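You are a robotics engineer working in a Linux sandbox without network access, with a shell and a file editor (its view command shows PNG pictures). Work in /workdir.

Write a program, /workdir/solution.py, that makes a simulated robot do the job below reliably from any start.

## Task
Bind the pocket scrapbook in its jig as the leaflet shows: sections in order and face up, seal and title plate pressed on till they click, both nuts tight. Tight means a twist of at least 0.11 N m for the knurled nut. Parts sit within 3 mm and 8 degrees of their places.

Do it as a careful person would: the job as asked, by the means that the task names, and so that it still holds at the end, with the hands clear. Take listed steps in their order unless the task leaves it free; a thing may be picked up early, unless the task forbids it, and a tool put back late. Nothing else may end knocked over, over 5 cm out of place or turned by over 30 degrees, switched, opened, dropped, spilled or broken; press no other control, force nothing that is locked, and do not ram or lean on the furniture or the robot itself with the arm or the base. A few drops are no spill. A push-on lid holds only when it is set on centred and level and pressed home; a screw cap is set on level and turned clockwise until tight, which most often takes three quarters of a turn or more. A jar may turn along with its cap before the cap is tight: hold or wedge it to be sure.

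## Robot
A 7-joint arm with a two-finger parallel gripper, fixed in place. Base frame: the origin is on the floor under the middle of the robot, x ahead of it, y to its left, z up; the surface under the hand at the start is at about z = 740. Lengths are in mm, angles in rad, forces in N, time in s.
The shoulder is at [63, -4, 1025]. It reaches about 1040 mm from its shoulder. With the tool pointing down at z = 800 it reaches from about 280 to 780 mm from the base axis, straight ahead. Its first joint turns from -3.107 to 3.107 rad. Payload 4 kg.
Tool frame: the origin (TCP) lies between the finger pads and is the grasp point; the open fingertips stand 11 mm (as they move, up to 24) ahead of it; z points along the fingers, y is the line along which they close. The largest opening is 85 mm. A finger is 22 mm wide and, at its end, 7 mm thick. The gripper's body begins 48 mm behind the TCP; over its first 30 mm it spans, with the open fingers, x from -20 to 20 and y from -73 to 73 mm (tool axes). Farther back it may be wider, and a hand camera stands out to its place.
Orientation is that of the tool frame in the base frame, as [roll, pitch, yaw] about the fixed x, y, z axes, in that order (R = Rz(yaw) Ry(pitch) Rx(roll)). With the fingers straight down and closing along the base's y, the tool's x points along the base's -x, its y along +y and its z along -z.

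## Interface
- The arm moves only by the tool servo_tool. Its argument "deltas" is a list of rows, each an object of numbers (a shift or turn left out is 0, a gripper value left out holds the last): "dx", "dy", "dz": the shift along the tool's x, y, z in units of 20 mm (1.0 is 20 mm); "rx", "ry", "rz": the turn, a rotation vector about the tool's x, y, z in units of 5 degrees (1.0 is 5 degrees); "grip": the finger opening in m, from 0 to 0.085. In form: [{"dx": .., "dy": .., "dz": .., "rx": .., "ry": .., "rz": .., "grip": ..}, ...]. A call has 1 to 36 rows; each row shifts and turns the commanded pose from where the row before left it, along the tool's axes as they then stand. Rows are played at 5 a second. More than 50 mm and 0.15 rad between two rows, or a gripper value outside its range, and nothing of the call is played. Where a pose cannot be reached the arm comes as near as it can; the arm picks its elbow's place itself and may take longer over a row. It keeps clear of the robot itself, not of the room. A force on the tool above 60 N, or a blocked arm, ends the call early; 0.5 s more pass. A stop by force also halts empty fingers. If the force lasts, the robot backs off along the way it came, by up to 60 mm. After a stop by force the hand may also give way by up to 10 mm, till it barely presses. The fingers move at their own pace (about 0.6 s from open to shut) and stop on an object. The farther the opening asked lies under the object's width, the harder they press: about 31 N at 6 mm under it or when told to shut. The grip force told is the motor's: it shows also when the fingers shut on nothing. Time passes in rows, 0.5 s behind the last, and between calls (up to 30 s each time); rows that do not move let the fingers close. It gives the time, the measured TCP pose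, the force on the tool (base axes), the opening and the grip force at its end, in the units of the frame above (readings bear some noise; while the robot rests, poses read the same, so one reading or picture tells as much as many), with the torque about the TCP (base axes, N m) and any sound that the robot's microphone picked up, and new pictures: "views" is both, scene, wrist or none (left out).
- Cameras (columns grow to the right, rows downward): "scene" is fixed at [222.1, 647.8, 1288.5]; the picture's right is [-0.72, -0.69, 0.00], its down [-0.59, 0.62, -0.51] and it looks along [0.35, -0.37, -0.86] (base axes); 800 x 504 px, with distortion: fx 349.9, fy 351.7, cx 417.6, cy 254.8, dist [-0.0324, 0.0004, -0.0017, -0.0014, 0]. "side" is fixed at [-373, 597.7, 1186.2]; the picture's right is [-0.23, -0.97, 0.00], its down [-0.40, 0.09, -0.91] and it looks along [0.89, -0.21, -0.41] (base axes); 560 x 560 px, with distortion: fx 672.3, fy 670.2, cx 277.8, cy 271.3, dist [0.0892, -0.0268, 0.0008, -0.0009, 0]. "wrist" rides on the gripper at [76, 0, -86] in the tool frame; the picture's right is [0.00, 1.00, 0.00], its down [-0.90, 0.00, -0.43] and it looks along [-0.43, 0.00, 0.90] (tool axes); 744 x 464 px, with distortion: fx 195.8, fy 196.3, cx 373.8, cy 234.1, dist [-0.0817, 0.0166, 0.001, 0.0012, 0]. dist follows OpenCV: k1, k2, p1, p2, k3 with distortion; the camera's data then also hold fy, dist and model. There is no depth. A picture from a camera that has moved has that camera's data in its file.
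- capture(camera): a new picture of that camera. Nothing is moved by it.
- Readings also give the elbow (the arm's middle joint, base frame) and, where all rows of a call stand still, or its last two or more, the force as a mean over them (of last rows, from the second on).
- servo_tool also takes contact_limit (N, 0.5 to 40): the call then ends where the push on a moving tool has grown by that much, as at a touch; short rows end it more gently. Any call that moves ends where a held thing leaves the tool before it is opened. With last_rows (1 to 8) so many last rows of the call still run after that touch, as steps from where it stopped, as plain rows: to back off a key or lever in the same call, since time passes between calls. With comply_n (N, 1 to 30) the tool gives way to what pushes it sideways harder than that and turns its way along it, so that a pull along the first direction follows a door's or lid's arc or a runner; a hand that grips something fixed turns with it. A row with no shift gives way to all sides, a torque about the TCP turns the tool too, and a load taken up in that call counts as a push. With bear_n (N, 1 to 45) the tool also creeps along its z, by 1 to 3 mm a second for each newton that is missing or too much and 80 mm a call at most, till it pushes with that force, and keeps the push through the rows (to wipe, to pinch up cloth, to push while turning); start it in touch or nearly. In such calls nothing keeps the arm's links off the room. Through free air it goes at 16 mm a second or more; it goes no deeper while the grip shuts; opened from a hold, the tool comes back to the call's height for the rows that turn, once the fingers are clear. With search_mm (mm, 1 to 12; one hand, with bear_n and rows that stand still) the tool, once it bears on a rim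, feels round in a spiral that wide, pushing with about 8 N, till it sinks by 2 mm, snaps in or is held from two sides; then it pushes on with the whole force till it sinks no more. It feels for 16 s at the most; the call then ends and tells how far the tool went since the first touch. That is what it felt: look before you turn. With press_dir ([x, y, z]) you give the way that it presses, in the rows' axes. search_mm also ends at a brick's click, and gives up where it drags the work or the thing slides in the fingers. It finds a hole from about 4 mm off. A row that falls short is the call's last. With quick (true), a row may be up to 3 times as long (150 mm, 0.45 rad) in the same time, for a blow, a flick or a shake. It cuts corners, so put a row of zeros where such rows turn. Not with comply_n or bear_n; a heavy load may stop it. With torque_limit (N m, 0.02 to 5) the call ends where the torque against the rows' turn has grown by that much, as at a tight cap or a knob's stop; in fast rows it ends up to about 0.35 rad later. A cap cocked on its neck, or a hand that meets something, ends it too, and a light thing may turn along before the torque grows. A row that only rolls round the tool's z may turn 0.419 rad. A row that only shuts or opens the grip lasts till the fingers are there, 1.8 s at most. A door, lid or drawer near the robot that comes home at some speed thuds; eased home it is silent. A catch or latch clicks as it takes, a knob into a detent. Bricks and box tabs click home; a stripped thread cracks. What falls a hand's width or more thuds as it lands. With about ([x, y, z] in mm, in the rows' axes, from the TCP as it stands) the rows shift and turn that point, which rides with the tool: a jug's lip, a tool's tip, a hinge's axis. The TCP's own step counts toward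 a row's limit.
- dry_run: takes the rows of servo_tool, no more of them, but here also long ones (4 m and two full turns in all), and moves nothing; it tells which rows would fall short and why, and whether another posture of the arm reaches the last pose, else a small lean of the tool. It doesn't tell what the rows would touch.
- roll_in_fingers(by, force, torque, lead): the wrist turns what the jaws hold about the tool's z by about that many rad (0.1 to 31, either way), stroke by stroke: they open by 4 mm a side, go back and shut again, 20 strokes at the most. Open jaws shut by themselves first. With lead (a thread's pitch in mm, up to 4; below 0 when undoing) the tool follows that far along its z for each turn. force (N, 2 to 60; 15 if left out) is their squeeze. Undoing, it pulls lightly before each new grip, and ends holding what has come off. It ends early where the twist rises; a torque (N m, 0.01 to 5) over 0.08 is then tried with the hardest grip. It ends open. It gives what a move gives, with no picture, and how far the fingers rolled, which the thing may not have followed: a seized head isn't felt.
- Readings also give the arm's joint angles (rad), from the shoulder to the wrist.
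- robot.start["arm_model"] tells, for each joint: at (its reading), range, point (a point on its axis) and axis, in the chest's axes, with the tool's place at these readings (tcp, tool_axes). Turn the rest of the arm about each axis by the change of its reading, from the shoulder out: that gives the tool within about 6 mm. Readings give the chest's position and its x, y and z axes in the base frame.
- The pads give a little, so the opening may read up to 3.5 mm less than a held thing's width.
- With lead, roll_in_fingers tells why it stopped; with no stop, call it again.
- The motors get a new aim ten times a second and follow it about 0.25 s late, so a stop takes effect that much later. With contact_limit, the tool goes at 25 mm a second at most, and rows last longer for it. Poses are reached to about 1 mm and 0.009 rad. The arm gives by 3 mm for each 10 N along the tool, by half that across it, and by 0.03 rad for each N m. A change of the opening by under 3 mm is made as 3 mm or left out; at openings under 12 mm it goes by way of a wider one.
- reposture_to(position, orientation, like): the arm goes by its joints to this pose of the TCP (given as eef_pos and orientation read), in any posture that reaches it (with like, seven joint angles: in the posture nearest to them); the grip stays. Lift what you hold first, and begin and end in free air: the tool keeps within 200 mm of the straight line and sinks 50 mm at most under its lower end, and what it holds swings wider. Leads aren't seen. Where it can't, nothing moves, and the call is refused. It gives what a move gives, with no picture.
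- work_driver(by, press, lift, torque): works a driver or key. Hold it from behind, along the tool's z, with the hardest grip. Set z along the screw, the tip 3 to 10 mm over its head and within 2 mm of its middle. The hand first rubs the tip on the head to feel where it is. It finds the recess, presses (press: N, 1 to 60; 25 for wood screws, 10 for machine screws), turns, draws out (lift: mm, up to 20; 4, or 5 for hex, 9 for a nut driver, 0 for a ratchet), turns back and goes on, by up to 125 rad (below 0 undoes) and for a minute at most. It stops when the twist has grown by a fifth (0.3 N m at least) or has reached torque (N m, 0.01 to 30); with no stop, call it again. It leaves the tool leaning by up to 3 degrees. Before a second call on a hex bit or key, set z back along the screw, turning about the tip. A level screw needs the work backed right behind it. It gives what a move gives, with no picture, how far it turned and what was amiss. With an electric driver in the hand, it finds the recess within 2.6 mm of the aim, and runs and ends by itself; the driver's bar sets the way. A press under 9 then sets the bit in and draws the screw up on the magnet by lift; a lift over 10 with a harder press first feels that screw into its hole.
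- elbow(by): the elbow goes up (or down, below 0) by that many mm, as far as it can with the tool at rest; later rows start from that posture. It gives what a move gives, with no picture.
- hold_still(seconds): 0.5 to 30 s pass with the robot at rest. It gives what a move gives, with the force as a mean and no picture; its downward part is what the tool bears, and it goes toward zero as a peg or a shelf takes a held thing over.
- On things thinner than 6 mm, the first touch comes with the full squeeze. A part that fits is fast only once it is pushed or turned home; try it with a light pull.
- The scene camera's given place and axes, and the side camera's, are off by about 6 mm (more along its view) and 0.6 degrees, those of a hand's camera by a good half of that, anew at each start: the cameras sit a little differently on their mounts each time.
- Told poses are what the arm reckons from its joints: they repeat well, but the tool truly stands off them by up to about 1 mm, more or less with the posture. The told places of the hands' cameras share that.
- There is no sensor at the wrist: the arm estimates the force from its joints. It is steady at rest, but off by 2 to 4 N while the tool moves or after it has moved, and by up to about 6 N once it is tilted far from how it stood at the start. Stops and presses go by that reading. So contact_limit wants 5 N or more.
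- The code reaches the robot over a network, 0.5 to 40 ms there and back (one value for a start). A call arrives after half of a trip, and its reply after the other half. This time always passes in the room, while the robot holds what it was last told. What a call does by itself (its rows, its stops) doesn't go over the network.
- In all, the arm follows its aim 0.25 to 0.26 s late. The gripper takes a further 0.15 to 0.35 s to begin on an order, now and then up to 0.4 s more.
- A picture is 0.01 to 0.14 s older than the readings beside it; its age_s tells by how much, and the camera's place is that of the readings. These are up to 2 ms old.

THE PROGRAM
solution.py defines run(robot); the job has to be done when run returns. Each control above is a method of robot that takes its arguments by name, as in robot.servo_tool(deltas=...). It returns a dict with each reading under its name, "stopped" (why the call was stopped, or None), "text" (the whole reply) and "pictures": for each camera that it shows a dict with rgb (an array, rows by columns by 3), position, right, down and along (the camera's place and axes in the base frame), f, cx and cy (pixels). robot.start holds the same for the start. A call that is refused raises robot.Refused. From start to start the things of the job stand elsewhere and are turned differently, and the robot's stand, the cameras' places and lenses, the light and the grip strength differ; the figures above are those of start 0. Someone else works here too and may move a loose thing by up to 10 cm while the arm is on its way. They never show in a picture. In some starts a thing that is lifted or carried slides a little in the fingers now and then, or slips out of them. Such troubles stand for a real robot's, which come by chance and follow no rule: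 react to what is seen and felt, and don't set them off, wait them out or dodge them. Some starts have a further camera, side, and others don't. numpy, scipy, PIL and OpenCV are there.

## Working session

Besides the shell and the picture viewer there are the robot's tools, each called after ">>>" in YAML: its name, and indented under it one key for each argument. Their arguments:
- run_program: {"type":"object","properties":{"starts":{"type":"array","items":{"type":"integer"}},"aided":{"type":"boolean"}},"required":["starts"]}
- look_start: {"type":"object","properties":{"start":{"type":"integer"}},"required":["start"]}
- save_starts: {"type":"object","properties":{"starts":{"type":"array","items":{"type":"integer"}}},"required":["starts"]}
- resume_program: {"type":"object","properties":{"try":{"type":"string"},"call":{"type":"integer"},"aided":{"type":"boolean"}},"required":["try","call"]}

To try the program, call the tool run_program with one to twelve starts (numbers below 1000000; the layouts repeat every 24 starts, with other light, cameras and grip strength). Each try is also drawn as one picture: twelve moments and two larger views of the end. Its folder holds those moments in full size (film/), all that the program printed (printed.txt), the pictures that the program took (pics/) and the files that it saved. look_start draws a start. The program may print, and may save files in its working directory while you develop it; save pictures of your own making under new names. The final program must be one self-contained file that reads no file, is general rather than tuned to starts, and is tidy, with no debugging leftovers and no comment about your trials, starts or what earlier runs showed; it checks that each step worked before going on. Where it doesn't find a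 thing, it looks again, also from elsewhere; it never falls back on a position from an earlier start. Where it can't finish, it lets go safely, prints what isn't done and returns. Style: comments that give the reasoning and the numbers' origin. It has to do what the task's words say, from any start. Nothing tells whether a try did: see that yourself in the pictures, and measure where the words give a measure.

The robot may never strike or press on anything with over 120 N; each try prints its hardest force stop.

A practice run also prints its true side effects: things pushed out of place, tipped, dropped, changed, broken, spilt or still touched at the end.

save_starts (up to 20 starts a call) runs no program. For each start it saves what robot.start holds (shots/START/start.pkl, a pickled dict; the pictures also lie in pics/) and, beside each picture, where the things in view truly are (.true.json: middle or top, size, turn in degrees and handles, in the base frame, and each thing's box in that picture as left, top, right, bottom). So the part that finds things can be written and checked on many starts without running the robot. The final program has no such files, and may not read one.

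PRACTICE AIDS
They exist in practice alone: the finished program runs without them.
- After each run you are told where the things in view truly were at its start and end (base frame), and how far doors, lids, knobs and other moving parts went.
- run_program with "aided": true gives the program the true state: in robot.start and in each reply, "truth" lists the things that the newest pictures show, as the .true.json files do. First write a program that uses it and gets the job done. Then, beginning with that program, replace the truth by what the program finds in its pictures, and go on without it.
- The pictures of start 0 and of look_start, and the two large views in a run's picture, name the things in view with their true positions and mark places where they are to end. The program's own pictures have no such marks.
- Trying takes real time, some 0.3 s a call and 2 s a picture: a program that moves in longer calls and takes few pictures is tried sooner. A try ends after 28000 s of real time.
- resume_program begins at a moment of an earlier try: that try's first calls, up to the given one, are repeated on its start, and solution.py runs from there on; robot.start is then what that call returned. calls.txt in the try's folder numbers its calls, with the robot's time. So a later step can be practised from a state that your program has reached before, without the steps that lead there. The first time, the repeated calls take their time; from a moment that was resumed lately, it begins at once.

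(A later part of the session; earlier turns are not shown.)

```bash
cd /workdir; wc -l src/*; cat src/00_head.py src/10_camera.py
```

```text
    13 src/00_head.py
   361 src/10_camera.py
    58 src/15_search.py
   173 src/20_arm.py
   406 src/30_parts.py
    87 src/40_book.py
   217 src/50_stock.py
   140 src/57_grasp.py
   693 src/60_job.py
  2148 total
"""Binds the pocket scrapbook."""
import contextlib
import copy
import functools
import itertools
import math

import cv2
import numpy as np
from scipy.optimize import linear_sum_assignment
from scipy.spatial.transform import Rotation


# ---------------------------------------------------------------- geometry

UP = np.array([0.0, 0.0, 1.0])


def heading(angle):
    """Level unit vector at this angle from the base's x."""
    return np.array([math.cos(angle), math.sin(angle), 0.0])


def bearing(vector):
    return math.atan2(vector[1], vector[0])


def wrap(angle):
    return (angle + math.pi) % (2 * math.pi) - math.pi


def turn(rotation_vector):
    return cv2.Rodrigues(np.asarray(rotation_vector, float))[0]


def turn_vector(matrix):
    return Rotation.from_matrix(matrix).as_rotvec()


def unit(vectors):
    return vectors / (np.linalg.norm(vectors, axis=-1, keepdims=True) + 1e-12)


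def at_height(point, z):
    return np.array([point[0], point[1], z], float)


def level_gap(a, b):
    return math.hypot(a[0] - b[0], a[1] - b[1])


def ramp(value, bad, good):
    return float(np.clip((value - bad) / (good - bad), 0, 1))


class Pose:
    """A frame: origin p (mm) and axes R (columns). pose(points) gives its points in the parent frame."""

    def __init__(self, p, R=np.eye(3)):
        self.p, self.R = np.array(p, float), np.array(R, float)

    @staticmethod
    def level(p, yaw):
        return Pose(p, turn(UP * yaw))

    def __call__(self, points):
        return np.asarray(points, float) @ self.R.T + self.p

    def __matmul__(self, other):
        return Pose(self(other.p), self.R @ other.R)

    def local(self, points):
        return (np.asarray(points, float) - self.p) @ self.R

    def inverse(self):
        return Pose(-self.p @ self.R, self.R.T)

    def shifted(self, by):
        return Pose(self.p + by, self.R)

    def at_height(self, z):
        return Pose(at_height(self.p, z), self.R)

    def along_sight(self, eye, z):
        """Slid along the line from eye to height z: one picture tells a direction much better than a distance."""
        return self.shifted((self.p - eye) * (z - self.p[2]) / (self.p[2] - eye[2]))

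    def nudged(self, six):
        """Shifted by six[:3] and turned about its own origin by six[3:], both in the parent's axes."""
        return Pose(self.p + six[:3], turn(six[3:]) @ self.R)

    def spun(self, angle):
        return Pose(self.p, self.R @ turn(UP * angle))

    @property
    def yaw(self):
        return bearing(self.R[:, 0])

    @property
    def tilt(self):
        return math.acos(min(1.0, abs(self.R[2, 2])))


def alike(a, b, mm, rad):
    return np.linalg.norm(a.p - b.p) < mm and np.linalg.norm(turn_vector(a.R.T @ b.R)) < rad


# ---------------------------------------------------------------- pictures

def fingertip(opening):
    """How far the fingertips stand ahead of the TCP; felt by touching the table at these openings."""
    return float(np.interp(opening, [0, 16, 28, 40, 54, 66, 85], [24.0, 24.3, 23.9, 22.8, 20.6, 17.4, 11.0]))


def box_corners(xs, ys, zs):
    return np.stack(np.meshgrid(xs, ys, zs, indexing="ij"), -1).reshape(-1, 3).astype(float)


def box_height(pose, half, points):
    """The height of a box's top face, which lies at pose, over or under each point; 0 beside it."""
    heights = points[:, 2] - pose.local(points)[:, 2] / max(pose.R[2, 2], 0.1)
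    return heights * (np.abs(pose.local(np.c_[points[:, :2], heights])[:, :2]) < half).all(1)


def hand_hulls(opening):
    """Convex pieces that cover the gripper, in the tool frame: body, then pad, back and links of each finger."""
    tip, half = fingertip(opening), opening / 2
    hulls = [np.vstack([box_corners((-16, 16), (-35, 35), (-49,)), box_corners((-38, 38), (-45, 45), (-75, -100))])]
    for side in (-1, 1):
        def span(x, inner, outer, *zs):
            return box_corners((-x, x), (side * inner, side * outer), zs)

        knuckle = span(14, half + 6, half + 16, tip - 38)
        hulls += [span(11, half, half + 7.5, tip, tip - 38), np.vstack([span(8, half + 6, half + 10, tip - 8), knuckle]),
                  np.vstack([knuckle, span(19, half + 5, half + 22, tip - 50), span(20, 8, 64 + half / 4, -62, -90)])]
    return hulls


class View:
    """One picture and its camera. mount is the found error of the hand camera's told pose, in its own axes."""

    def __init__(self, picture, mount=np.zeros(6), tool=None, opening=0.0):
        self.rgb = np.asarray(picture["rgb"], np.float32)
        u, _, vt = np.linalg.svd(np.array([picture["right"], picture["down"], picture["along"]], float).T)
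        self.told = Pose(picture["position"], u @ vt)
        self.focal = np.array([picture["f"], picture.get("fy", picture["f"])], float)
        self.middle = np.array([picture["cx"], picture["cy"]], float)
        self.dist = np.array(picture.get("dist", np.zeros(5)), float)
        self.tool, self.opening = tool, opening
        self.remount(mount)
        self.clear = np.ones(self.rgb.shape[:2], np.uint8)
        if tool is not None:
            for hull in hand_hulls(opening):
                self.blank(tool(hull))

    def remount(self, mount):
        self.camera = self.told @ Pose(mount[:3], turn(mount[3:]))

    def recoloured(self, rgb):
        other = copy.copy(self)
        other.rgb = np.asarray(rgb, np.float32)
        return other

    def through_lens(self, rays):
        """The pixels for these slopes (right, down) of the line of sight."""
        x, y = rays[..., 0], rays[..., 1]
        r2 = np.minimum(x * x + y * y, 9.0)  # the lens polynomial means nothing far outside the picture
        k1, k2, p1, p2, k3 = self.dist
        gain = 1 + r2 * (k1 + r2 * (k2 + r2 * k3))
        return self.middle + self.focal * np.stack([x * gain + 2 * p1 * x * y + p2 * (r2 + 2 * x * x),
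                                                    y * gain + p1 * (r2 + 2 * y * y) + 2 * p2 * x * y], -1)

    def project(self, points):
        local = self.camera.local(points)
        depth = local[..., 2:]
        return np.where(depth > 1.0, self.through_lens(local[..., :2] / np.maximum(depth, 1.0)), -1e4)

    def blank(self, hull, margin=2):
        """Leaves out the part of the picture that a convex body covers."""
        local = self.camera.local(hull)
        ring = cv2.convexHull((local[:, :2] / np.maximum(local[:, 2:], 8.0)).astype(np.float32))
        # Points between the corners follow the bend that the wide lens gives a straight edge.
        rays = ring + (np.roll(ring, -1, 0) - ring) * np.linspace(0, 1, 20)[:, None]
        outline = [self.through_lens(rays.reshape(-1, 2)).round().astype(np.int32)]
        cv2.fillPoly(self.clear, outline, 0)
        cv2.polylines(self.clear, outline, True, 0, 2 * margin)

    def sample(self, pixels):
        """Colours at these pixels, and whether each lies in the picture and clear of the hand."""
        grid = pixels.reshape(pixels.shape[0], -1, 2).astype(np.float32)
        colours = cv2.remap(self.rgb, grid, None, cv2.INTER_CUBIC, borderMode=cv2.BORDER_REPLICATE)
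        seen = cv2.remap(self.clear, grid, None, cv2.INTER_NEAREST) > 0
        return colours.reshape(pixels.shape[:-1] + (3,)), seen.reshape(pixels.shape[:-1])

    def colours(self, pose, outline):
        """The colours in sight along an outline, lifted off zero so that ratios hold in deep shade."""
        colours, seen = self.sample(self.project(pose(outline.points.reshape(-1, 3))))
        return np.maximum(colours[seen], 0) + 8 if seen.any() else np.ones((1, 3))

    def plan(self, pose, half, step):
        """The picture redrawn on a plane: rows run along the pose's y, columns along its x."""
        xs, ys = (np.arange(-round(h / step), round(h / step) + 1) * step for h in half)
        points = pose(np.stack(np.broadcast_arrays(xs[None, :], ys[:, None], 0.0), -1))
        return self.sample(self.project(points)) + (points,)


# ---------------------------------------------------------------- fitting outlines to pictures

SAMPLES = 6  # per piece of an outline; their mean profile evens out grain and printed patterns


class Outline:
    """Short pieces of a thing's edges in its own frame.

    points, out (away from the thing) and along are pieces x SAMPLES x 3. sign is +1 where the outside is the
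    brighter side, -1 where it is the darker, 0 where that isn't known.
    """

    def __init__(self, points, out, along, sign=0, weight=1.0):
        self.points = np.asarray(points, float)
        self.out, self.along = (np.broadcast_to(v, self.points.shape) for v in (out, along))
        self.sign, self.weight = (np.broadcast_to(v, len(self.points)).astype(float) for v in (sign, weight))

    def __add__(self, other):
        return Outline(*(np.concatenate([getattr(self, name), getattr(other, name)])
                         for name in ("points", "out", "along", "sign", "weight")))

    def only(self, keep):
        return Outline(self.points[keep], self.out[keep], self.along[keep], self.sign[keep], self.weight[keep])

    def moved(self, by, trust=1.0):
        return Outline(self.points + by, self.out, self.along, self.sign, self.weight * trust)

    def facing(self, eye):
        """Tangent of the angle under which the wall below each piece is seen; below 0 the wall is hidden."""
        sight = eye - self.points.mean(1)
        return (sight * self.out.mean(1)).sum(1) / np.maximum(sight[:, 2], 1.0)

    def upper_rim(self, eye):
        """A wall in view adds its foot as a second edge close by, so its rim is trusted less."""
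        return Outline(self.points, self.out, self.along, self.sign,
                       self.weight * np.where(self.facing(eye) > 0.03, 0.3, 1.0))

    def silhouette(self, eye, height):
        """The outer edge of a body of one colour: the foot of walls in view, the rim of the others."""
        drop = np.where(self.facing(eye) > 0, height, 0.0)[:, None, None] * UP
        return Outline(self.points - drop, self.out, self.along, self.sign, self.weight)


def joined(outlines):
    first, *others = outlines
    return sum(others, first)


def spread(pieces):
    return ((np.arange(pieces * SAMPLES) + 0.5) / (pieces * SAMPLES)).reshape(pieces, SAMPLES, 1)


def line(start, end, out, piece=10.0, **kind):
    start, end = np.asarray(start, float), np.asarray(end, float)
    pieces = max(1, round(np.linalg.norm(end - start) / piece))
    return Outline(start + spread(pieces) * (end - start), out, unit(end - start), **kind)


def polygon(corners, z=0.0, trim=1.5, piece=10.0, **kind):
    """Sides of a polygon, each cut short by trim at its corners, which blur rounds off."""
    corners = np.array([at_height(c, z) for c in corners])
    following = np.roll(corners, -1, 0)
    sense = np.sign(np.cross(corners, following)[:, 2].sum())
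    return joined(line(a + unit(b - a) * trim, b - unit(b - a) * trim, sense * np.cross(unit(b - a), UP), piece, **kind)
                  for a, b in zip(corners, following))


def rectangle(half, **kind):
    x, y = half
    return polygon([(x, -y), (x, y), (-x, y), (-x, -y)], **kind)


def circle(centre, radius, pieces=8, **kind):
    angles = spread(pieces)[..., 0] * 2 * math.pi
    out = np.stack([np.cos(angles), np.sin(angles), 0 * angles], -1)
    return Outline(np.asarray(centre, float) + radius * out, out, np.cross(UP, out), **kind)


def rod(eye, foot, low, high, radius, **kind):
    """The two silhouette lines of an upright rod."""
    foot = np.asarray(foot, float)
    sight = at_height(eye - foot, 0.0)
    side = unit(np.cross(UP, sight))
    left, right = (line(foot + s * radius * side + low * UP, foot + s * radius * side + high * UP, s * side, **kind)
                   for s in (-1, 1))
    return left + right


class Edges:
    """Where a picture shows the pieces of an outline, looked for within reach pixels of a supposed pose."""

    def __init__(self, view, outline, pose, reach):
        world = pose(outline.points)
        pixels = view.project(world)
        along = unit(view.project(world + 0.5 * outline.along @ pose.R.T) - pixels)
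        normal = along[..., ::-1] * [1, -1]
        outward = view.project(world + 0.5 * outline.out @ pose.R.T) - pixels
        normal = normal * np.where((normal * outward).sum(-1, keepdims=True) < 0, -1, 1)
        steps = np.arange(-reach - 1.0, reach + 1.01, 0.25)
        colours, seen = view.sample(pixels[:, :, None] + normal[:, :, None] * steps[:, None])
        profile = colours.mean(1)
        # The step over 1.5 pixels, relative to the brightness there, so that shade and full light count alike.
        step = (profile[:, 6:] - profile[:, :-6]) / (profile.mean((1, 2)) + 40)[:, None, None]
        strength = np.sqrt((step ** 2).mean(-1))
        strength[step.mean(-1) * outline.sign[:, None] < 0] = 0
        offsets, inner = steps[4:-4], strength[:, 1:-1]
        peak = (inner >= strength[:, :-2]) & (inner > strength[:, 2:])
        best = (peak * inner * np.exp(-(offsets / reach) ** 2)).argmax(1)
        rows = np.arange(len(best))
        before, top, after = (strength[rows, best + k] for k in range(3))
        offset = offsets[best] + 0.125 * (before - after) / np.minimum(before - 2 * top + after, -1e-6)
        visible = seen[:, :, len(steps) // 2 - 4:len(steps) // 2 + 5].all((1, 2)) & seen[rows, :, best + 4].all(1)
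        found = visible & peak[rows, best] & (top > 0.025)
        self.view, self.outline, self.found, self.visible = view, outline, found, visible
        self.points, self.normal = outline.points[found], normal[found]
        self.target = (pixels * normal).sum(-1).mean(1)[found] + offset[found]
        self.weight = (outline.weight * np.minimum(top / 0.12, 1.0))[found]

    def errors(self, pose):
        return (self.view.project(pose(self.points)) * self.normal).sum(-1).mean(1) - self.target


EDGE_NOISE = 0.35  # pixels; the scatter of a piece about a good fit


class Fit:
    """The pose of a thing from its outline in one or more views.

    shape(eye) gives the outline as seen from eye (in the thing's frame). The guess holds the result with the
    spreads in sigma (mm, rad; its own axes). Where mount is given, the hand camera's mount is refined too.
    support is the share of the pieces in sight that lie on an edge; shown is the share in sight.
    """

    def __init__(self, views, shape, guess, sigma, reaches=(5, 3, 2, 1.5), mount=None):
        sigma = np.array(sigma if mount is None else (*sigma, *MOUNT_SIGMA), float)
        state = np.zeros(6) if mount is None else np.r_[np.zeros(6), mount]

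        def pose_at(values):
            if mount is not None:
                for view in views:
                    view.remount(values[6:])
            return guess @ Pose(values[:3], turn(values[3:6]))

        def errors_at(values):
            pose = pose_at(values)
            return np.concatenate([e.errors(pose) for e in edges])

        probe = np.tile([1e-2] * 3 + [1e-4] * 3, len(state) // 6)
        for reach in reaches:
            pose = pose_at(state)
            edges = [Edges(view, shape(pose.local(view.camera.p)), pose, reach) for view in views]
            weight = np.concatenate([e.weight for e in edges])
            errors = errors_at(state)
            slopes = np.stack([errors_at(state + d) - errors for d in np.diag(probe)], 1) / probe
            change = np.zeros(len(state))
            for width in np.geomspace(reach, max(reach / 4, 0.5), 6):  # stray edges lose their say step by step
                trust = weight / (1 + ((errors + slopes @ change) / width) ** 2) ** 2 / EDGE_NOISE ** 2
                normal = slopes.T @ (slopes * trust[:, None]) + np.diag(sigma ** -2)
                change = -np.linalg.solve(normal, slopes.T @ (trust * errors) + state / sigma ** 2)
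            state = state + change
        self.pose, self.mount, self.edges = pose_at(state), state[6:], edges
        in_sight = sum((e.outline.weight * e.visible).sum() for e in edges)
        self.support = (weight * np.exp(-(errors_at(state) / 0.9) ** 2)).sum() / max(in_sight, 1e-6)
        self.shown = in_sight / sum(e.outline.weight.sum() for e in edges)


# The hand camera is told to be off by about 3.5 mm (more along its view) and 0.35 degrees.
MOUNT_SIGMA = (5.0, 5.0, 10.0, 0.01, 0.01, 0.01)
```

```bash
cd /workdir; cat src/15_search.py src/20_arm.py
```

```text
# ---------------------------------------------------------------- searching pictures

class Plan:
    """A picture redrawn from above on a level plane, to be searched for outlines."""

    def __init__(self, view, centre, half, step):
        self.view, self.step = view, step
        self.rgb, self.seen, self.points = view.plan(Pose(centre), (half, half), step)
        # Very flat lines of sight smear the picture beyond use.
        sight = view.camera.p - self.points
        self.seen &= sight[..., 2] > 0.42 * np.linalg.norm(sight, axis=-1)
        smooth = cv2.GaussianBlur(self.rgb, (0, 0), 0.7)
        level = smooth.mean(-1, keepdims=True) + 40
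        gx, gy = (cv2.Sobel(smooth, cv2.CV_32F, dx, 1 - dx) / 8 / level for dx in (1, 0))
        self.steepness = np.sqrt((gx * gx + gy * gy).mean(-1))
        # An edge's direction as a doubled angle is the same for either sense of the step, and sums to
        # nothing over a pattern. Its length nears 1 for a clear edge, however strong.
        scale = self.seen / (self.steepness ** 2 + 0.025 ** 2)
        self.field = [cv2.GaussianBlur((part.mean(-1) * scale).astype(np.float32), (0, 0), 0.6)
                      for part in (gx * gx - gy * gy, 2 * gx * gy)]

    def scores(self, outline, yaw):
        """For each place, the mean agreement of the edges there with the outline at this yaw (1 at best)."""
        R = turn(UP * yaw)
        points = outline.points.reshape(-1, 3) @ R.T
        angle = np.arctan2(*(outline.out.reshape(-1, 3) @ R.T)[:, 1::-1].T)
        weight = np.repeat(outline.weight, SAMPLES) / outline.weight.sum() / SAMPLES
        cells = np.round(points[:, 1::-1] / self.step).astype(int)
        half = np.abs(cells).max(0)
        total = 0
        for part, wave in zip(self.field, (np.cos, np.sin)):
            kernel = np.zeros(2 * half + 1, np.float32)
            np.add.at(kernel, tuple((cells + half).T), weight * wave(2 * angle))
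            total = total + cv2.filter2D(part, -1, kernel, borderType=cv2.BORDER_CONSTANT)
        return total

    def score(self, outline, pose):
        return self.scores(outline, pose.yaw).flat[np.linalg.norm(self.points - pose.p, axis=-1).argmin()]

    def matches(self, outline, yaws, least, apart, most=12):
        """The best places and yaws for a flat outline, at least apart mm from each other."""
        best, which = np.full(self.seen.shape, -1.0, np.float32), np.zeros(self.seen.shape)
        for yaw in yaws:
            scores = self.scores(outline, yaw)
            which[scores > best] = yaw
            best = np.maximum(best, scores)
        found = []
        while len(found) < most and best.max() > least:
            cell = np.unravel_index(best.argmax(), best.shape)
            found.append(Pose.level(self.points[cell], which[cell]))
            cv2.circle(best, (int(cell[1]), int(cell[0])), round(apart / self.step), -1.0, -1)
        return found


def half_turn(step_degrees):
    return np.radians(np.arange(0, 180, step_degrees))


# ---------------------------------------------------------------- the arm

ROW_MM, ROW_RAD = 20.0, math.radians(5)  # servo_tool's units
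MOST_ROWS = 36
SHOULDER = np.array([60.0, 0.0, 1025.0])
WRIST_TO_TCP = 309.5  # from the arm's model, as is the 735 mm of upper arm and forearm together
CAMERA_ON_HAND = np.array([76.0, 0.0, -86.0])
REACH = 720.0  # shoulder to wrist, with the elbow still a little bent
MOST_WRIST_ROLL = math.radians(150)  # the last joint ends at 175 degrees
TOUCH = 6.0  # N; the force reading errs by up to 4 N while the arm moves


class Setback(Exception):
    """A step went wrong in a way that another try may mend."""


class Missing(Setback):
    """A part is nowhere to be seen."""


def downward(angle):
    """Tool axes with the fingers straight down and the camera's side (tool x) at this angle."""
    return np.c_[heading(angle), np.cross(-UP, heading(angle)), -UP]


def stance(pose):
    """A tool pose's roll against the direction away from the shoulder, and its lean in its own axes."""
    axis = np.cross(-UP, pose.R[:, 2])
    lean = unit(axis) * math.atan2(np.linalg.norm(axis), -pose.R[2, 2])
    upright = turn(-lean) @ pose.R
    return wrap(bearing(upright[:, 0]) - bearing(pose.p - SHOULDER)), lean @ upright


def in_reach(tool):
    wrist = tool((0, 0, -WRIST_TO_TCP))
    return (np.linalg.norm(wrist - SHOULDER) <= REACH and level_gap(wrist, SHOULDER) > 230
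            and abs(stance(tool)[0]) < MOST_WRIST_ROLL - 0.3 * tool.tilt)


def drawn_in(tool):
    """The same pose, shifted level toward the shoulder as far as it takes to reach it."""
    wrist = tool((0, 0, -WRIST_TO_TCP)) - SHOULDER
    excess = math.hypot(*wrist[:2]) - math.sqrt((REACH + 5) ** 2 - wrist[2] ** 2)
    return tool.shifted(-max(excess, 0.0) * unit(at_height(wrist, 0)))


def between(a, b, step):
    """Poses along the straight line from a to b. The hand rolls the way round that the last joint allows."""
    (roll_a, lean_a), (roll_b, lean_b) = stance(a), stance(b)
    first = roll_a + bearing(a.p - SHOULDER)
    roll = roll_b - roll_a + wrap(bearing(b.p - SHOULDER) - bearing(a.p - SHOULDER))
    swing = abs(roll) + np.linalg.norm(lean_b - lean_a)
    count = max(1, math.ceil(max(np.linalg.norm(b.p - a.p) / step, swing / 0.13)))  # a row turns 0.15 rad at most
    return [Pose(a.p + s * (b.p - a.p), downward(first + s * roll) @ turn(lean_a + s * (lean_b - lean_a)))
            for s in np.arange(1, count + 1) / count]


class Arm:
    """The controls in terms of poses. aim is the commanded pose, from which the next rows count."""

    def __init__(self, robot):
        self.robot = robot
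        self.mount = np.zeros(6)
        self.clicked = False
        self.read(robot.start)
        self.aim = self.pose

    def read(self, reply):
        self.reply = reply
        self.pose = Pose(reply["eef_pos"], Rotation.from_euler("xyz", reply["orientation"]).as_matrix())
        self.opening, self.stopped = reply["opening"], reply.get("stopped") or ""
        self.strained = "out of reach" in reply.get("text", "")
        sounds = "".join(line for line in reply.get("text", "").splitlines() if line.startswith("heard"))
        self.clicked |= "snap" in sounds or "click" in sounds

    def rows(self, poses):
        rows = []
        for before, after in zip([self.aim] + poses, poses):
            step = np.r_[before.local(after.p) / ROW_MM, turn_vector(before.R.T @ after.R) / ROW_RAD]
            rows.append(dict(zip(("dx", "dy", "dz", "rx", "ry", "rz"), map(float, step))))
        return rows

    def play(self, poses, grip=None, **options):
        """Runs one row a pose. True if it ended at a touch that it was told to feel for."""
        far = not options and max(np.linalg.norm(pose.p - self.aim.p) for pose in poses) > 60
        count = 6 if far and max(pose.tilt for pose in poses) > 0.15 else MOST_ROWS
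        for first in range(0, len(poses), count):
            if far:
                self.raise_elbow()
            part = poses[first:first + count]
            rows = self.rows(part)
            if grip is not None:
                rows[0]["grip"] = float(np.clip(grip, 0, 85)) / 1000
            self.read(self.robot.servo_tool(deltas=rows, **options))
            self.aim = self.commanded([self.aim] + part, options)
            if self.stopped and options and "left the tool" not in self.stopped:
                return True
            if self.stopped or (self.strained and not alike(self.pose, part[-1], 5, 0.05)):
                raise Setback(self.stopped or "the arm can't get there")
        return False

    def swivel(self):
        """The angle by which the elbow stands aside from its highest place."""
        axis = unit(self.pose((0, 0, -WRIST_TO_TCP)) - SHOULDER)
        aside, elbow = unit(np.cross(UP, axis)), self.reply["elbow"] - SHOULDER
        return math.atan2(elbow @ aside, elbow @ np.cross(axis, aside))

    def raise_elbow(self):
        """The elbow drifts aside when the hand leans at long reach, and then the wrist's joints run out."""
        for _ in range(4):
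            if abs(self.swivel()) > 0.35:  # what MOST_WRIST_ROLL leaves to spare
                self.read(self.robot.elbow(by=100))

    def straighten(self):
        """Goes into the plain posture, with the elbow up and the wrist unrolled. It takes free air all round."""
        away = bearing(self.pose.p - SHOULDER)
        with contextlib.suppress(self.robot.Refused):
            self.read(self.robot.reposture_to(position=self.pose.p.tolist(), orientation=[math.pi, 0.0, away],
                                              like=[away, 0.3, 0.0, 1.5, 0.0, 1.3, 0.0]))
            self.aim = self.pose

    def commanded(self, poses, options):
        """Where the robot counts on from after a call along these poses."""
        if "row's line" in self.stopped:
            path = [pose for a, b in zip(poses, poses[1:]) for pose in between(a, b, 0.2)]
            return min(path, key=lambda pose: np.linalg.norm(pose.p - self.pose.p))
        last = poses[-1]
        if self.stopped or "bear_n" in options or np.linalg.norm(last.p - self.pose.p) > 5:
            return self.pose
        # The readings scatter about the commanded pose; leaning toward them keeps small errors from adding up.
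        return last.nudged(0.4 * np.r_[self.pose.p - last.p, turn_vector(self.pose.R @ last.R.T)])

    def move(self, *goals, step=35.0, **options):
        """Goes through the goals, step mm a row, and rests for a row so that a picture shows the last pose."""
        poses = [self.aim]
        for goal in goals:
            poses += map(drawn_in, between(poses[-1], goal, step))
        return self.play(poses[1:] + poses[-1:], **options)

    def feel(self, goal, step=3.0):
        """Goes slowly toward the goal; True if something was met on the way."""
        return self.move(goal, step=step, contact_limit=TOUCH)

    def rise(self, by, step=20.0):
        self.move(self.aim.shifted(by * UP), step=step)

    def settle(self, goal, within=0.4):
        """The joints stick and come to rest up to 1 mm off, elsewhere after each new approach of 3 mm or more."""
        for _ in range(6):
            self.move(goal.shifted(3 * UP), goal)
            twist = abs(turn_vector(self.pose.R @ goal.R.T)[2])
            if level_gap(self.pose.p, goal.p) + 20 * twist < within:
                break

    def grip(self, opening):
        self.play([self.aim], grip=opening)

    def bear(self, force, **options):
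        self.play([self.aim] * 4, bear_n=force, **options)

    def wipe(self, way, force):
        """Slides the fingertips this way over what they touch, pressing down on it."""
        self.play(between(self.aim, self.aim.shifted(way), 4.0), bear_n=force, press_dir=list(-self.aim.R[2]))

    def roll(self, **options):
        self.read(self.robot.roll_in_fingers(**options))
        self.aim = self.pose

    def look(self):
        picture = self.robot.capture(camera="wrist")["pictures"]["wrist"]
        return View(picture, self.mount, self.pose, self.opening)
```

```bash
cd /workdir; cat src/30_parts.py
```

```text
# ---------------------------------------------------------------- the parts
# Sizes are measured on the kit. Each part's frame lies in the middle of its top face: x runs across the book,
# away from the spine, and y along the spine, toward the book's head.

TABLE, RACK_FLOOR, TRAY, RAILS, JIG_TOP = 740.0, 743.0, 746.0, 751.0, 758.0
POSTS = np.array([(-19.0, 35.0, 0.0), (-19.0, -35.0, 0.0)])
POST_HEIGHT = 63.0  # over the back cover's underside; the last 4 mm are a cone
BRACKET_HEIGHT = 4.8

JIG_PLATE = rectangle((50, 75), z=-0.8, piece=15)  # its rounded edge shows a little under the top
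BRACKET = ((28.6, 54.7), (14.7, 54.7), (14.7, 62.7), (36.6, 62.7), (36.6, 36.7), (28.6, 36.7))
JIG_BRACKETS = joined(polygon([(sx * x, sy * y) for x, y in BRACKET], z=BRACKET_HEIGHT, sign=1)
                      for sx in (-1, 1) for sy in (-1, 1))

# Spreads for a fit (x, y, z in mm; roll, pitch, yaw in rad).
LYING = (4, 4, 4, 0.03, 0.03, 0.1)  # from one picture, which tells little of a tilt
ASKEW = (4, 4, 8, 0.12, 0.12, 0.1)
FLAT = (2, 2, 0.3, 0.002, 0.002, 0.1)  # on a surface of known height
JUST_GRIPPED = (1, 1, 0.5, 0.015, 0.015, 0.03)
UNMOVED = (0.4, 0.4, 0.3, 0.003, 0.003, 0.005)
NEARBY = (3, 2, 1.5)  # pixels; a search so short doesn't stray onto the edges of things beneath


def jig_shape(eye):
    return JIG_BRACKETS.silhouette(eye, BRACKET_HEIGHT) + JIG_PLATE.upper_rim(eye)


def posts_shape(eye, low, high):
    return joined(rod(eye, post, low, high, 2.4, piece=5) for post in POSTS)


def holes(x):
    return joined(circle((x, y, 0), 2.9, 4, weight=1.5) for y in POSTS[:, 1])


def either_way(*values):
    return (0, *(sign * value for value in values for sign in (1, -1)))


def best(fits):
    return max(fits, key=lambda fit: fit.quality)


def hole_contrast(view, pose, x, y):
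    """A hole's colour against the face round it, as a logarithm."""
    hole, face = (view.colours(pose, circle((x, y, 0), radius, 2)) for radius in (1.0, 5.3))
    return np.log(hole.mean(0) / np.median(face, 0))


class Part:
    """A kind of loose part: how it is seen and how it is held."""

    name = ""
    half, thick = (0.0, 0.0), 0.0
    place = (0.0, 0.0)  # in the book's frame
    flat = None  # its outline from above
    step = 1.3  # mm a pixel when a picture is searched for it; about what the hand camera gives from 250 mm
    yaws = half_turn(3)  # 1.5 degrees off moves a board's corner by one such pixel
    flips = (0.0,)  # turns that the flat outline doesn't tell apart but the full shape does
    twins = (0.0,)  # turns that no picture tells apart
    spins = (0.0,)  # turns that make no difference to the part at all
    least = 0.5  # the quality from which a fit is believed
    tipping_rolls = (0.2, 0.4, 0.6, 0.9)  # rad; a fit finds its way from half the step between them
    rests = ((RAILS, 2.0), (RACK_FLOOR, 1.5), (TABLE, 2.0))  # usual heights, and from how near each is taken as true
    sides = (math.pi / 2, -math.pi / 2)  # where the hand camera may point, in the part's frame
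    grip_at = (0.0, 0.0)
    width = 0.0  # between the jaws
    slack = 7.0  # between each open jaw and the part
    tips = -4.5  # the fingertips' height over the part's underside, where there is room for that
    stands = 0.0  # what stands up from its top face
    shifts = (0.0,)  # of the grip along the jaws
    rolls = (0.0,)  # degrees by which the jaws may stand askew to the part's sides
    most_level_roll = 4.0  # for a part that lies level; one finger then stands 4 mm lower on a board than the other
    most_pitch, most_roll = 6.0, 2.0  # degrees that the hand may lean when it sets the part in the book
    most_shift = 12.0  # the gripper's links are 40 mm wide, and have to go between the posts

    @property
    def small(self):
        """One picture tells neither the distance nor the tilt of a small part."""
        return max(self.half) < 20

    def shape(self, eye):
        return self.flat.upper_rim(eye)

    def shapes(self):
        return [self.shape]

    def tint(self, view):
        return view

    def likeness(self, view, pose):
        """From 0 to 1: whether the colours at this pose are the part's. Edges alone fit many things."""
        return 1.0

    def fit(self, views, guess, sigma, reaches=(5, 3, 2, 1.5)):
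        tinted = [self.tint(view) for view in views]
        fit = max((Fit(tinted, shape, guess, sigma, reaches) for shape in self.shapes()), key=lambda fit: fit.support)
        outlined = fit.support * min(1.0, fit.shown / 0.8)
        fit.quality = outlined * max(self.likeness(view, fit.pose) for view in views)
        fit.edges_alone = outlined - 0.2
        return fit

    def match(self, views, guess):
        return best(self.fit(views, guess.spun(flip), FLAT if self.small else LYING) for flip in self.flips)

    def hinged(self, pose):
        """Poses that keep one edge where pose has it, and swing the opposite one up or down."""
        for axis, angles in ((0, self.tipping_rolls), (1, (0.15, 0.3, 0.45))):
            for way, angle in itertools.product((-1, 1), either_way(*angles)[1:]):
                hinge = Pose(way * self.half[axis] * heading(axis * math.pi / 2))
                yield pose @ hinge @ Pose(0 * UP, turn(angle * heading((1 - axis) * math.pi / 2))) @ hinge.inverse()

    def aslant(self, views, pose):
        """The best fit of a part that leans on something, from a level pose that has caught some of its edges."""
        return best(self.fit(views, guess.spun(flip), ASKEW) for guess in self.hinged(pose) for flip in self.flips)

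    def distinct(self, fits, eye):
        """The best fit in each direction from the eye, best first."""
        kept = []
        for fit in sorted(fits, key=lambda fit: -fit.quality):
            if all(level_gap(fit.pose.along_sight(eye, k.pose.p[2]).p, k.pose.p) > min(self.half) for k in kept):
                kept.append(fit)
        return kept

    def sightings(self, view, centre, half, rests, known, fallen):
        """Fits of this part in a square of the picture. rests are heights it may lie on, known are earlier poses."""
        fits = [self.fit([view], pose, FLAT if self.small else LYING) for pose in known]
        for fit in fits:  # glare or shade may hide the colours by which it was known before
            fit.quality = max(fit.quality, fit.edges_alone)
        for rest in rests:
            plan = Plan(self.tint(view), at_height(centre, rest + self.thick), half, self.step)
            guesses = plan.matches(self.flat, self.yaws, 0.3, min(self.half))
            fits += [self.match([view], guess) for guess in guesses]
        if fallen and not self.small:
            doubtful = [fit for fit in self.distinct(fits, view.camera.p) if fit.quality < 0.75]
            nearest = sorted(doubtful, key=lambda fit: level_gap(fit.pose.p, centre) / 300 - fit.quality)
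            fits += [self.aslant([view], fit.pose) for fit in nearest[:4]]
        return [fit for fit in fits if fit.quality > self.least]

    def nearest(self, pose, other):
        """Of the poses that look the same as pose, the one turned most like other."""
        return min((pose.spun(turned) for turned in self.twins), key=lambda p: abs(wrap(p.yaw - other.yaw)))

    def centred(self, view, pose):
        return pose

    def resting(self, pose):
        """The height of its top, if it lies about flat on one of its usual rests."""
        flat = pose.tilt < (0.1 if self.small else 0.04)
        tops = [rest + self.thick for rest, within in self.rests if flat and abs(pose.p[2] - self.thick - rest) < within]
        return tops[0] if tops else None

    def locate(self, views, guess):
        """The full pose from two pictures, the first from about straight above."""
        tilts = [0.12 if reach > 20 else 0.03 for reach in self.half[::-1]]  # a short side shows no tilt
        sigma, eye = (4, 4, 4, *tilts, 0.1), views[0].camera.p
        if self.small:
            above = self.centred(views[0], self.fit(views[:1], guess, FLAT).pose)
            heights = np.arange(max(above.p[2] - 14, TABLE + self.thick), above.p[2] + 15)
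            z = max(heights, key=lambda z: self.fit(views[1:], above.along_sight(eye, z), UNMOVED, (1.5,)).quality)
            fit = self.fit(views, above.along_sight(eye, z), sigma, (2, 1.5))
            fit.pose = Pose.level(above.along_sight(eye, self.resting(fit.pose) or fit.pose.p[2]).p, fit.pose.yaw)
            return fit
        guesses = [guess.along_sight(eye, guess.p[2] + rise) for rise in (-3, 0, 3)]
        fit = best([self.fit(views, guess, sigma, (7, 5, 3, 2, 1.5))] + [self.fit(views, g, sigma, NEARBY) for g in guesses])
        if fit.quality < 0.6:
            fit = best([fit, self.aslant(views, guess)])
        if self.resting(fit.pose):
            flat = fit.pose.along_sight(eye, self.resting(fit.pose))
            fit = self.fit(views, Pose.level(flat.p, flat.yaw), FLAT, NEARBY)
        return fit

    def firmest(self, views, pose, shifts, sigma):
        return max((self.fit(views, pose @ shift, sigma, NEARBY) for shift in shifts), key=lambda fit: fit.support)

    def in_jaws(self, view, pose, side):
        """The fit of a part that was held at pose, but may have slid in the jaws or turned between them."""
        along, across = heading(side), heading(side + math.pi / 2)
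        shifts = [Pose(mm * UP) for mm in (0, -3, -6, 3)]
        if self.small:
            return self.firmest([view], pose, shifts, (0.3, 0.3, 1.5, 0.005, 0.005, 0.02))
        shifts += [Pose(mm * along) for mm in (-4, 4)] + [Pose(0 * UP, turn(a * across)) for a in (-0.14, -0.07, 0.07, 0.14)]
        return self.firmest([view], pose, shifts, np.r_[1 + 2 * np.abs(along[:2]), 1, 0.05 - 0.035 * np.abs(along[:2]), 0.03])

    def on_book(self, views, seat):
        """The fit of a board at its seat or stuck above it; if it isn't there, that of the board beneath."""
        rises = (0, -self.thick, *range(4, round(JIG_TOP + POST_HEIGHT - seat.p[2]) + 6, 4))
        return self.firmest(views, seat, [Pose(rise * UP) for rise in rises], (1, 1, 1.5, 0.04, 0.06, 0.02))

    def corners(self):
        x, y = self.half
        return box_corners((-x, x), (-y, y), (0, -self.thick))

    def underside(self):
        xs, ys = (np.linspace(-reach, reach, math.ceil(reach / 2) + 1) for reach in self.half)
        return box_corners(xs, ys, (-self.thick,))


class Section(Part):
    half, thick, width = (27.0, 53.0), 4.4, 54.0
    flat = rectangle(half)
    flips = (0.0, math.pi)
    shifts = either_way(12, 24, 35, 45)
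    rolls = either_way(2, 4, 8, 13, 19)

    def __init__(self, name):
        self.name = name

    def shape(self, eye):
        return self.flat.upper_rim(eye) + holes(POSTS[0, 0])

    def likeness(self, view, pose):
        """A busy print can pass for holes, so the margin between the holes must also be plain."""
        rgb, seen, _ = view.plan(pose @ Pose((POSTS[0, 0], 0, 0)), (5, 26), 1.0)
        grey = np.log(np.maximum(rgb.mean(-1), 0) + 40)
        busy = np.abs(cv2.GaussianBlur(grey, (0, 0), 0.8) - cv2.GaussianBlur(grey, (0, 0), 3))
        pierced = max(np.abs(hole_contrast(view, pose, x, y)).max() for x, y, _ in POSTS)
        return ramp(busy[seen].mean() if seen.any() else 0.05, 0.2, 0.0) * ramp(pierced, -0.15, 0.25)


class FrontCover(Section):
    half, thick, width = (28.0, 54.0), 3.0, 56.0
    flat = rectangle(half)


class BackCover(Part):
    """It is taken by both posts: they stand clear of whatever the cover lies on or against."""

    name = "back cover"
    half, thick = (28.0, 54.0), 3.0
    paper = rectangle((24, 50), sign=-1)  # pale, inside a dark border
    border = rectangle((27.9, 53.8), sign=1, weight=0.5)
    flat = paper + border
    flips = (0.0, math.pi)
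    sides = (0.0, math.pi)
    grip_at, width, slack, tips = (POSTS[0, 0], 0.0), 74.8, 5.1, 28.0
    stands = POST_HEIGHT - thick
    rolls = either_way(2)
    most_pitch = 30.0  # the posts keep the fingers well clear of the jig

    def board(self, eye):
        return self.paper + self.border.silhouette(eye, self.thick)

    def shape(self, eye):
        return self.board(eye) + posts_shape(eye, 2, 55)

    def likeness(self, view, pose):
        border, paper = (view.colours(pose, rectangle(half)).mean(-1) for half in ((26, 52), (20, 46)))
        return ramp(np.percentile(border, 70) / np.median(paper), 0.8, 0.6)

    def match(self, views, guess):
        # A tilt swings the posts far out of place, so the board alone gives it first.
        guess = Fit(views, self.board, guess, ASKEW, (7, 5, 3, 2)).pose
        return best(self.fit(views, guess.spun(flip), LYING, (8, 5, 3, 2, 1.5)) for flip in self.flips)


class Strip(Part):
    name, place = "brass strip", (POSTS[0, 0], 0.0)
    half, thick, width, slack, tips = (8.0, 51.0), 3.0, 16.0, 4.5, -3.0
    flat = rectangle(half) + holes(0)
    twins = spins = (0.0, math.pi)
    tipping_rolls = ()
    shifts = either_way(12, 24, 40)
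    rolls = either_way(4, 8, 12, 20, 30)
    most_level_roll, most_pitch, most_roll = 12.0, 10.0, 4.0  # it is narrow, so both fingers still reach it

    def shape(self, eye):
        return rectangle(self.half).upper_rim(eye) + holes(0)

    def likeness(self, view, pose):
        face = view.colours(pose, rectangle((4, 27)))
        brassy = ramp(np.percentile(face[:, 2] / face[:, 0], 30), 1.2, 0.6)
        return brassy * ramp(max(hole_contrast(view, pose, 0, y).mean() for y in POSTS[:, 1]), 0.0, -0.5)


class Emblem(Part):
    """What is pressed into a frame on the front cover. The jaws close along the spine, clear of the posts."""

    step = 0.9
    rests = ((RAILS, 6.0), (RACK_FLOOR, 1.5), (TABLE, 2.0))  # their stands are as high as the rails
    sides = (0.0, math.pi)
    slack = 5.0
    tips = 0.5  # the fingers land on the frame, which stands 1.5 mm proud, when the emblem has just entered it
    most_pitch = 0.0


class Plate(Emblem):
    name, place = "title plate", (9.5, 24.0)
    half, thick, width = (15.0, 9.0), 5.0, 18.0
    label = rectangle((12.8, 6.9), sign=-1, piece=4, trim=1)
    flat = label
    yaws = half_turn(6)
    twins = (0.0, math.pi)

    def shape(self, eye):
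        return self.label + rectangle(self.half, piece=5, weight=0.3).upper_rim(eye)

    def shapes(self):
        """In full glare the label and the rim burn out into one white patch."""
        return [self.shape, lambda eye: rectangle(self.half, piece=4, trim=1, sign=-1)]

    def centred(self, view, pose):
        """Glare on the rim passes for an end of the label, so the ends of the lettering decide."""
        grey = np.log(np.maximum(view.plan(pose, (18, 5), 0.25)[0].mean(-1), 0) + 10)
        across, along = np.abs(np.arange(-5, 5.1, 0.25)), np.abs(np.arange(-13, 13.1, 0.25))
        ink = np.abs(grey[across > 3.7].mean(0) - grey[across <= 2].mean(0))
        scores = np.correlate(np.minimum(ink, np.median(ink[32:-32])), np.select([along > 11.1, along > 8], [-1.6, 1.0]))
        return pose @ Pose(((scores.argmax() - len(scores) // 2) * 0.25 - 0.3, 0, 0))  # it stands 0.3 mm to the right

    def likeness(self, view, pose):
        """A white label with dark lettering, in a brass rim that has much less blue in it."""
        paper, rim = (view.colours(pose, rectangle(half)) for half in ((11, 5), (14.2, 8.2)))
        lettering = view.colours(pose, line((-9, 0, 0), (9, 0, 0), UP, piece=4))
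        whiter = np.median(paper[:, 2] / paper[:, 0]) - np.percentile(rim[:, 2] / rim[:, 0], 70)
        burnt_out = ramp(np.percentile(rim[:, 1], 60), 220, 250)
        return max(ramp(whiter, 0.0, 0.1), burnt_out) * ramp(lettering.mean() / np.median(paper.mean(-1)), 1.05, 0.9)


class Seal(Emblem):
    name, place = "seal", (9.5, -24.0)
    half, thick, width = (14.0, 14.0), 7.0, 28.0
    # The wax's radius every 15 degrees, with the bee upright. Its lobes tell how the seal is turned.
    radii = (12.7, 12.1, 11.7, 11.6, 11.5, 11.6, 11.5, 11.7, 12.4, 12.7, 12.0, 11.3,
             11.2, 12.9, 12.7, 11.6, 11.5, 11.8, 11.9, 11.8, 11.5, 11.4, 11.8, 12.5)
    wax = polygon([r * heading(k * math.pi / 12) for k, r in enumerate(radii)], trim=0, sign=1)
    flat = circle((0, 0, 0), 11.9)
    yaws = (0.0,)

    def shape(self, eye):
        return self.wax.silhouette(eye, 4.0)

    def match(self, views, guess):
        return best(self.fit(views, guess.spun(angle), FLAT, NEARBY) for angle in 2 * half_turn(15))

    def nearest(self, pose, other):
        """The lobes are too faint to be told apart; they only refine a turn that is known to 15 degrees."""
        return Pose(pose.p, other.R)

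    def likeness(self, view, pose):
        red, green, _ = view.colours(pose, circle((0, 0, 0), 9, 4)).T
        return ramp(np.percentile((red - green) / (red + 30), 20), 0.15, 0.35)

    def tint(self, view):
        """Red shows dark and all else pale, which hides the brass rim and the shadows beside the wax."""
        green_share = (view.rgb[..., 1:2] + 2) / (view.rgb[..., :1] + 2)
        return view.recoloured(np.repeat(20 + 400 * np.clip(green_share - 0.35, 0, 0.45), 3, -1))


class Nut(Part):
    name = "nut"
    half, thick, width = (8.0, 8.0), 10.5, 16.0
    bore = circle((0, 0, 0), 2.6, 4, sign=1, weight=1.5)
    flat = circle((0, 0, 0), 8) + bore
    step = 0.9
    yaws = (0.0,)
    sides = spins = np.radians(np.arange(0, 360, 15))
    tips = 1.5
    most_pitch = 0.0

    def shape(self, eye):
        return circle((0, 0, 0), 8, 10).upper_rim(eye) + self.bore

    def likeness(self, view, pose):
        """A smooth face round a dark bore, and another colour beyond it on most sides."""
        face, beyond = (np.log(view.colours(pose, circle((0, 0, 0), radius, 4))) for radius in (5.3, 10.5))
        rough = np.abs(face - (np.roll(face, 1, 0) + np.roll(face, -1, 0)) / 2).mean()  # a gleam changes smoothly
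        apart = np.percentile(np.abs(beyond - np.median(face, 0)).max(-1), 30)
        return ramp(hole_contrast(view, pose, 0, 0).mean(), -0.1, -0.4) * ramp(rough, 0.14, 0.07) * ramp(apart, 0, 0.15)


class TippedNut(Part):
    """A nut that has fallen on its side; x runs along its bore."""

    name = "tipped nut"
    half, thick, width = (5.25, 8.0), 15.4, 16.0
    flat = rectangle(half, piece=4, trim=1)
    step = 0.9
    yaws = half_turn(10)
    twins = spins = sides = (0.0, math.pi)
    tips = 2.0

    def shape(self, eye):
        middle, bore = -self.thick / 2 * UP, heading(0) * self.half[0]
        sight = unit((eye - middle) * (0, 1, 1))
        across = np.cross(heading(0), sight)
        outlines = [line(middle + 8 * out - 0.8 * bore, middle + 8 * out + 0.8 * bore, out, 4) for out in (across, -across)]
        for end in (bore, -bore):  # of the end that faces the eye, the lower half makes the outline
            rim = [middle + end + 8 * (math.cos(a) * across + math.sin(a) * sight * np.sign((end - eye) @ end))
                   for a in np.linspace(0.4, math.pi - 0.4, 4)]
            outlines += [line(a, b, unit(end)) for a, b in zip(rim, rim[1:])]
        return joined(outlines)

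    def likeness(self, view, pose):
        """Brass has much less blue in it than the wood or the table round it."""
        side, beyond = (view.colours(pose, rectangle(half, z=z, trim=0)) for half, z in (((3, 5), -2), ((11, 13), -8)))
        blue, round_about = np.percentile(side[:, 2] / side[:, 0], 40), np.percentile(beyond[:, 2] / beyond[:, 0], 25)
        return ramp(blue / round_about, 0.95, 0.7) * ramp(np.median(side[:, 1] / side[:, 0]), 0.4, 0.55)


BACK, STRIP, PLATE, SEAL, NUT, TIPPED_NUT = BackCover(), Strip(), Plate(), Seal(), Nut(), TippedNut()
# In the leaflet's order.
BOARDS = [Section(name + " section") for name in (
    "road map", "marbled", "ledger", "bus ticket", "postage", "music", "blue patterned", "moth", "dictionary",
    "shell")] + [FrontCover("front cover")]
```

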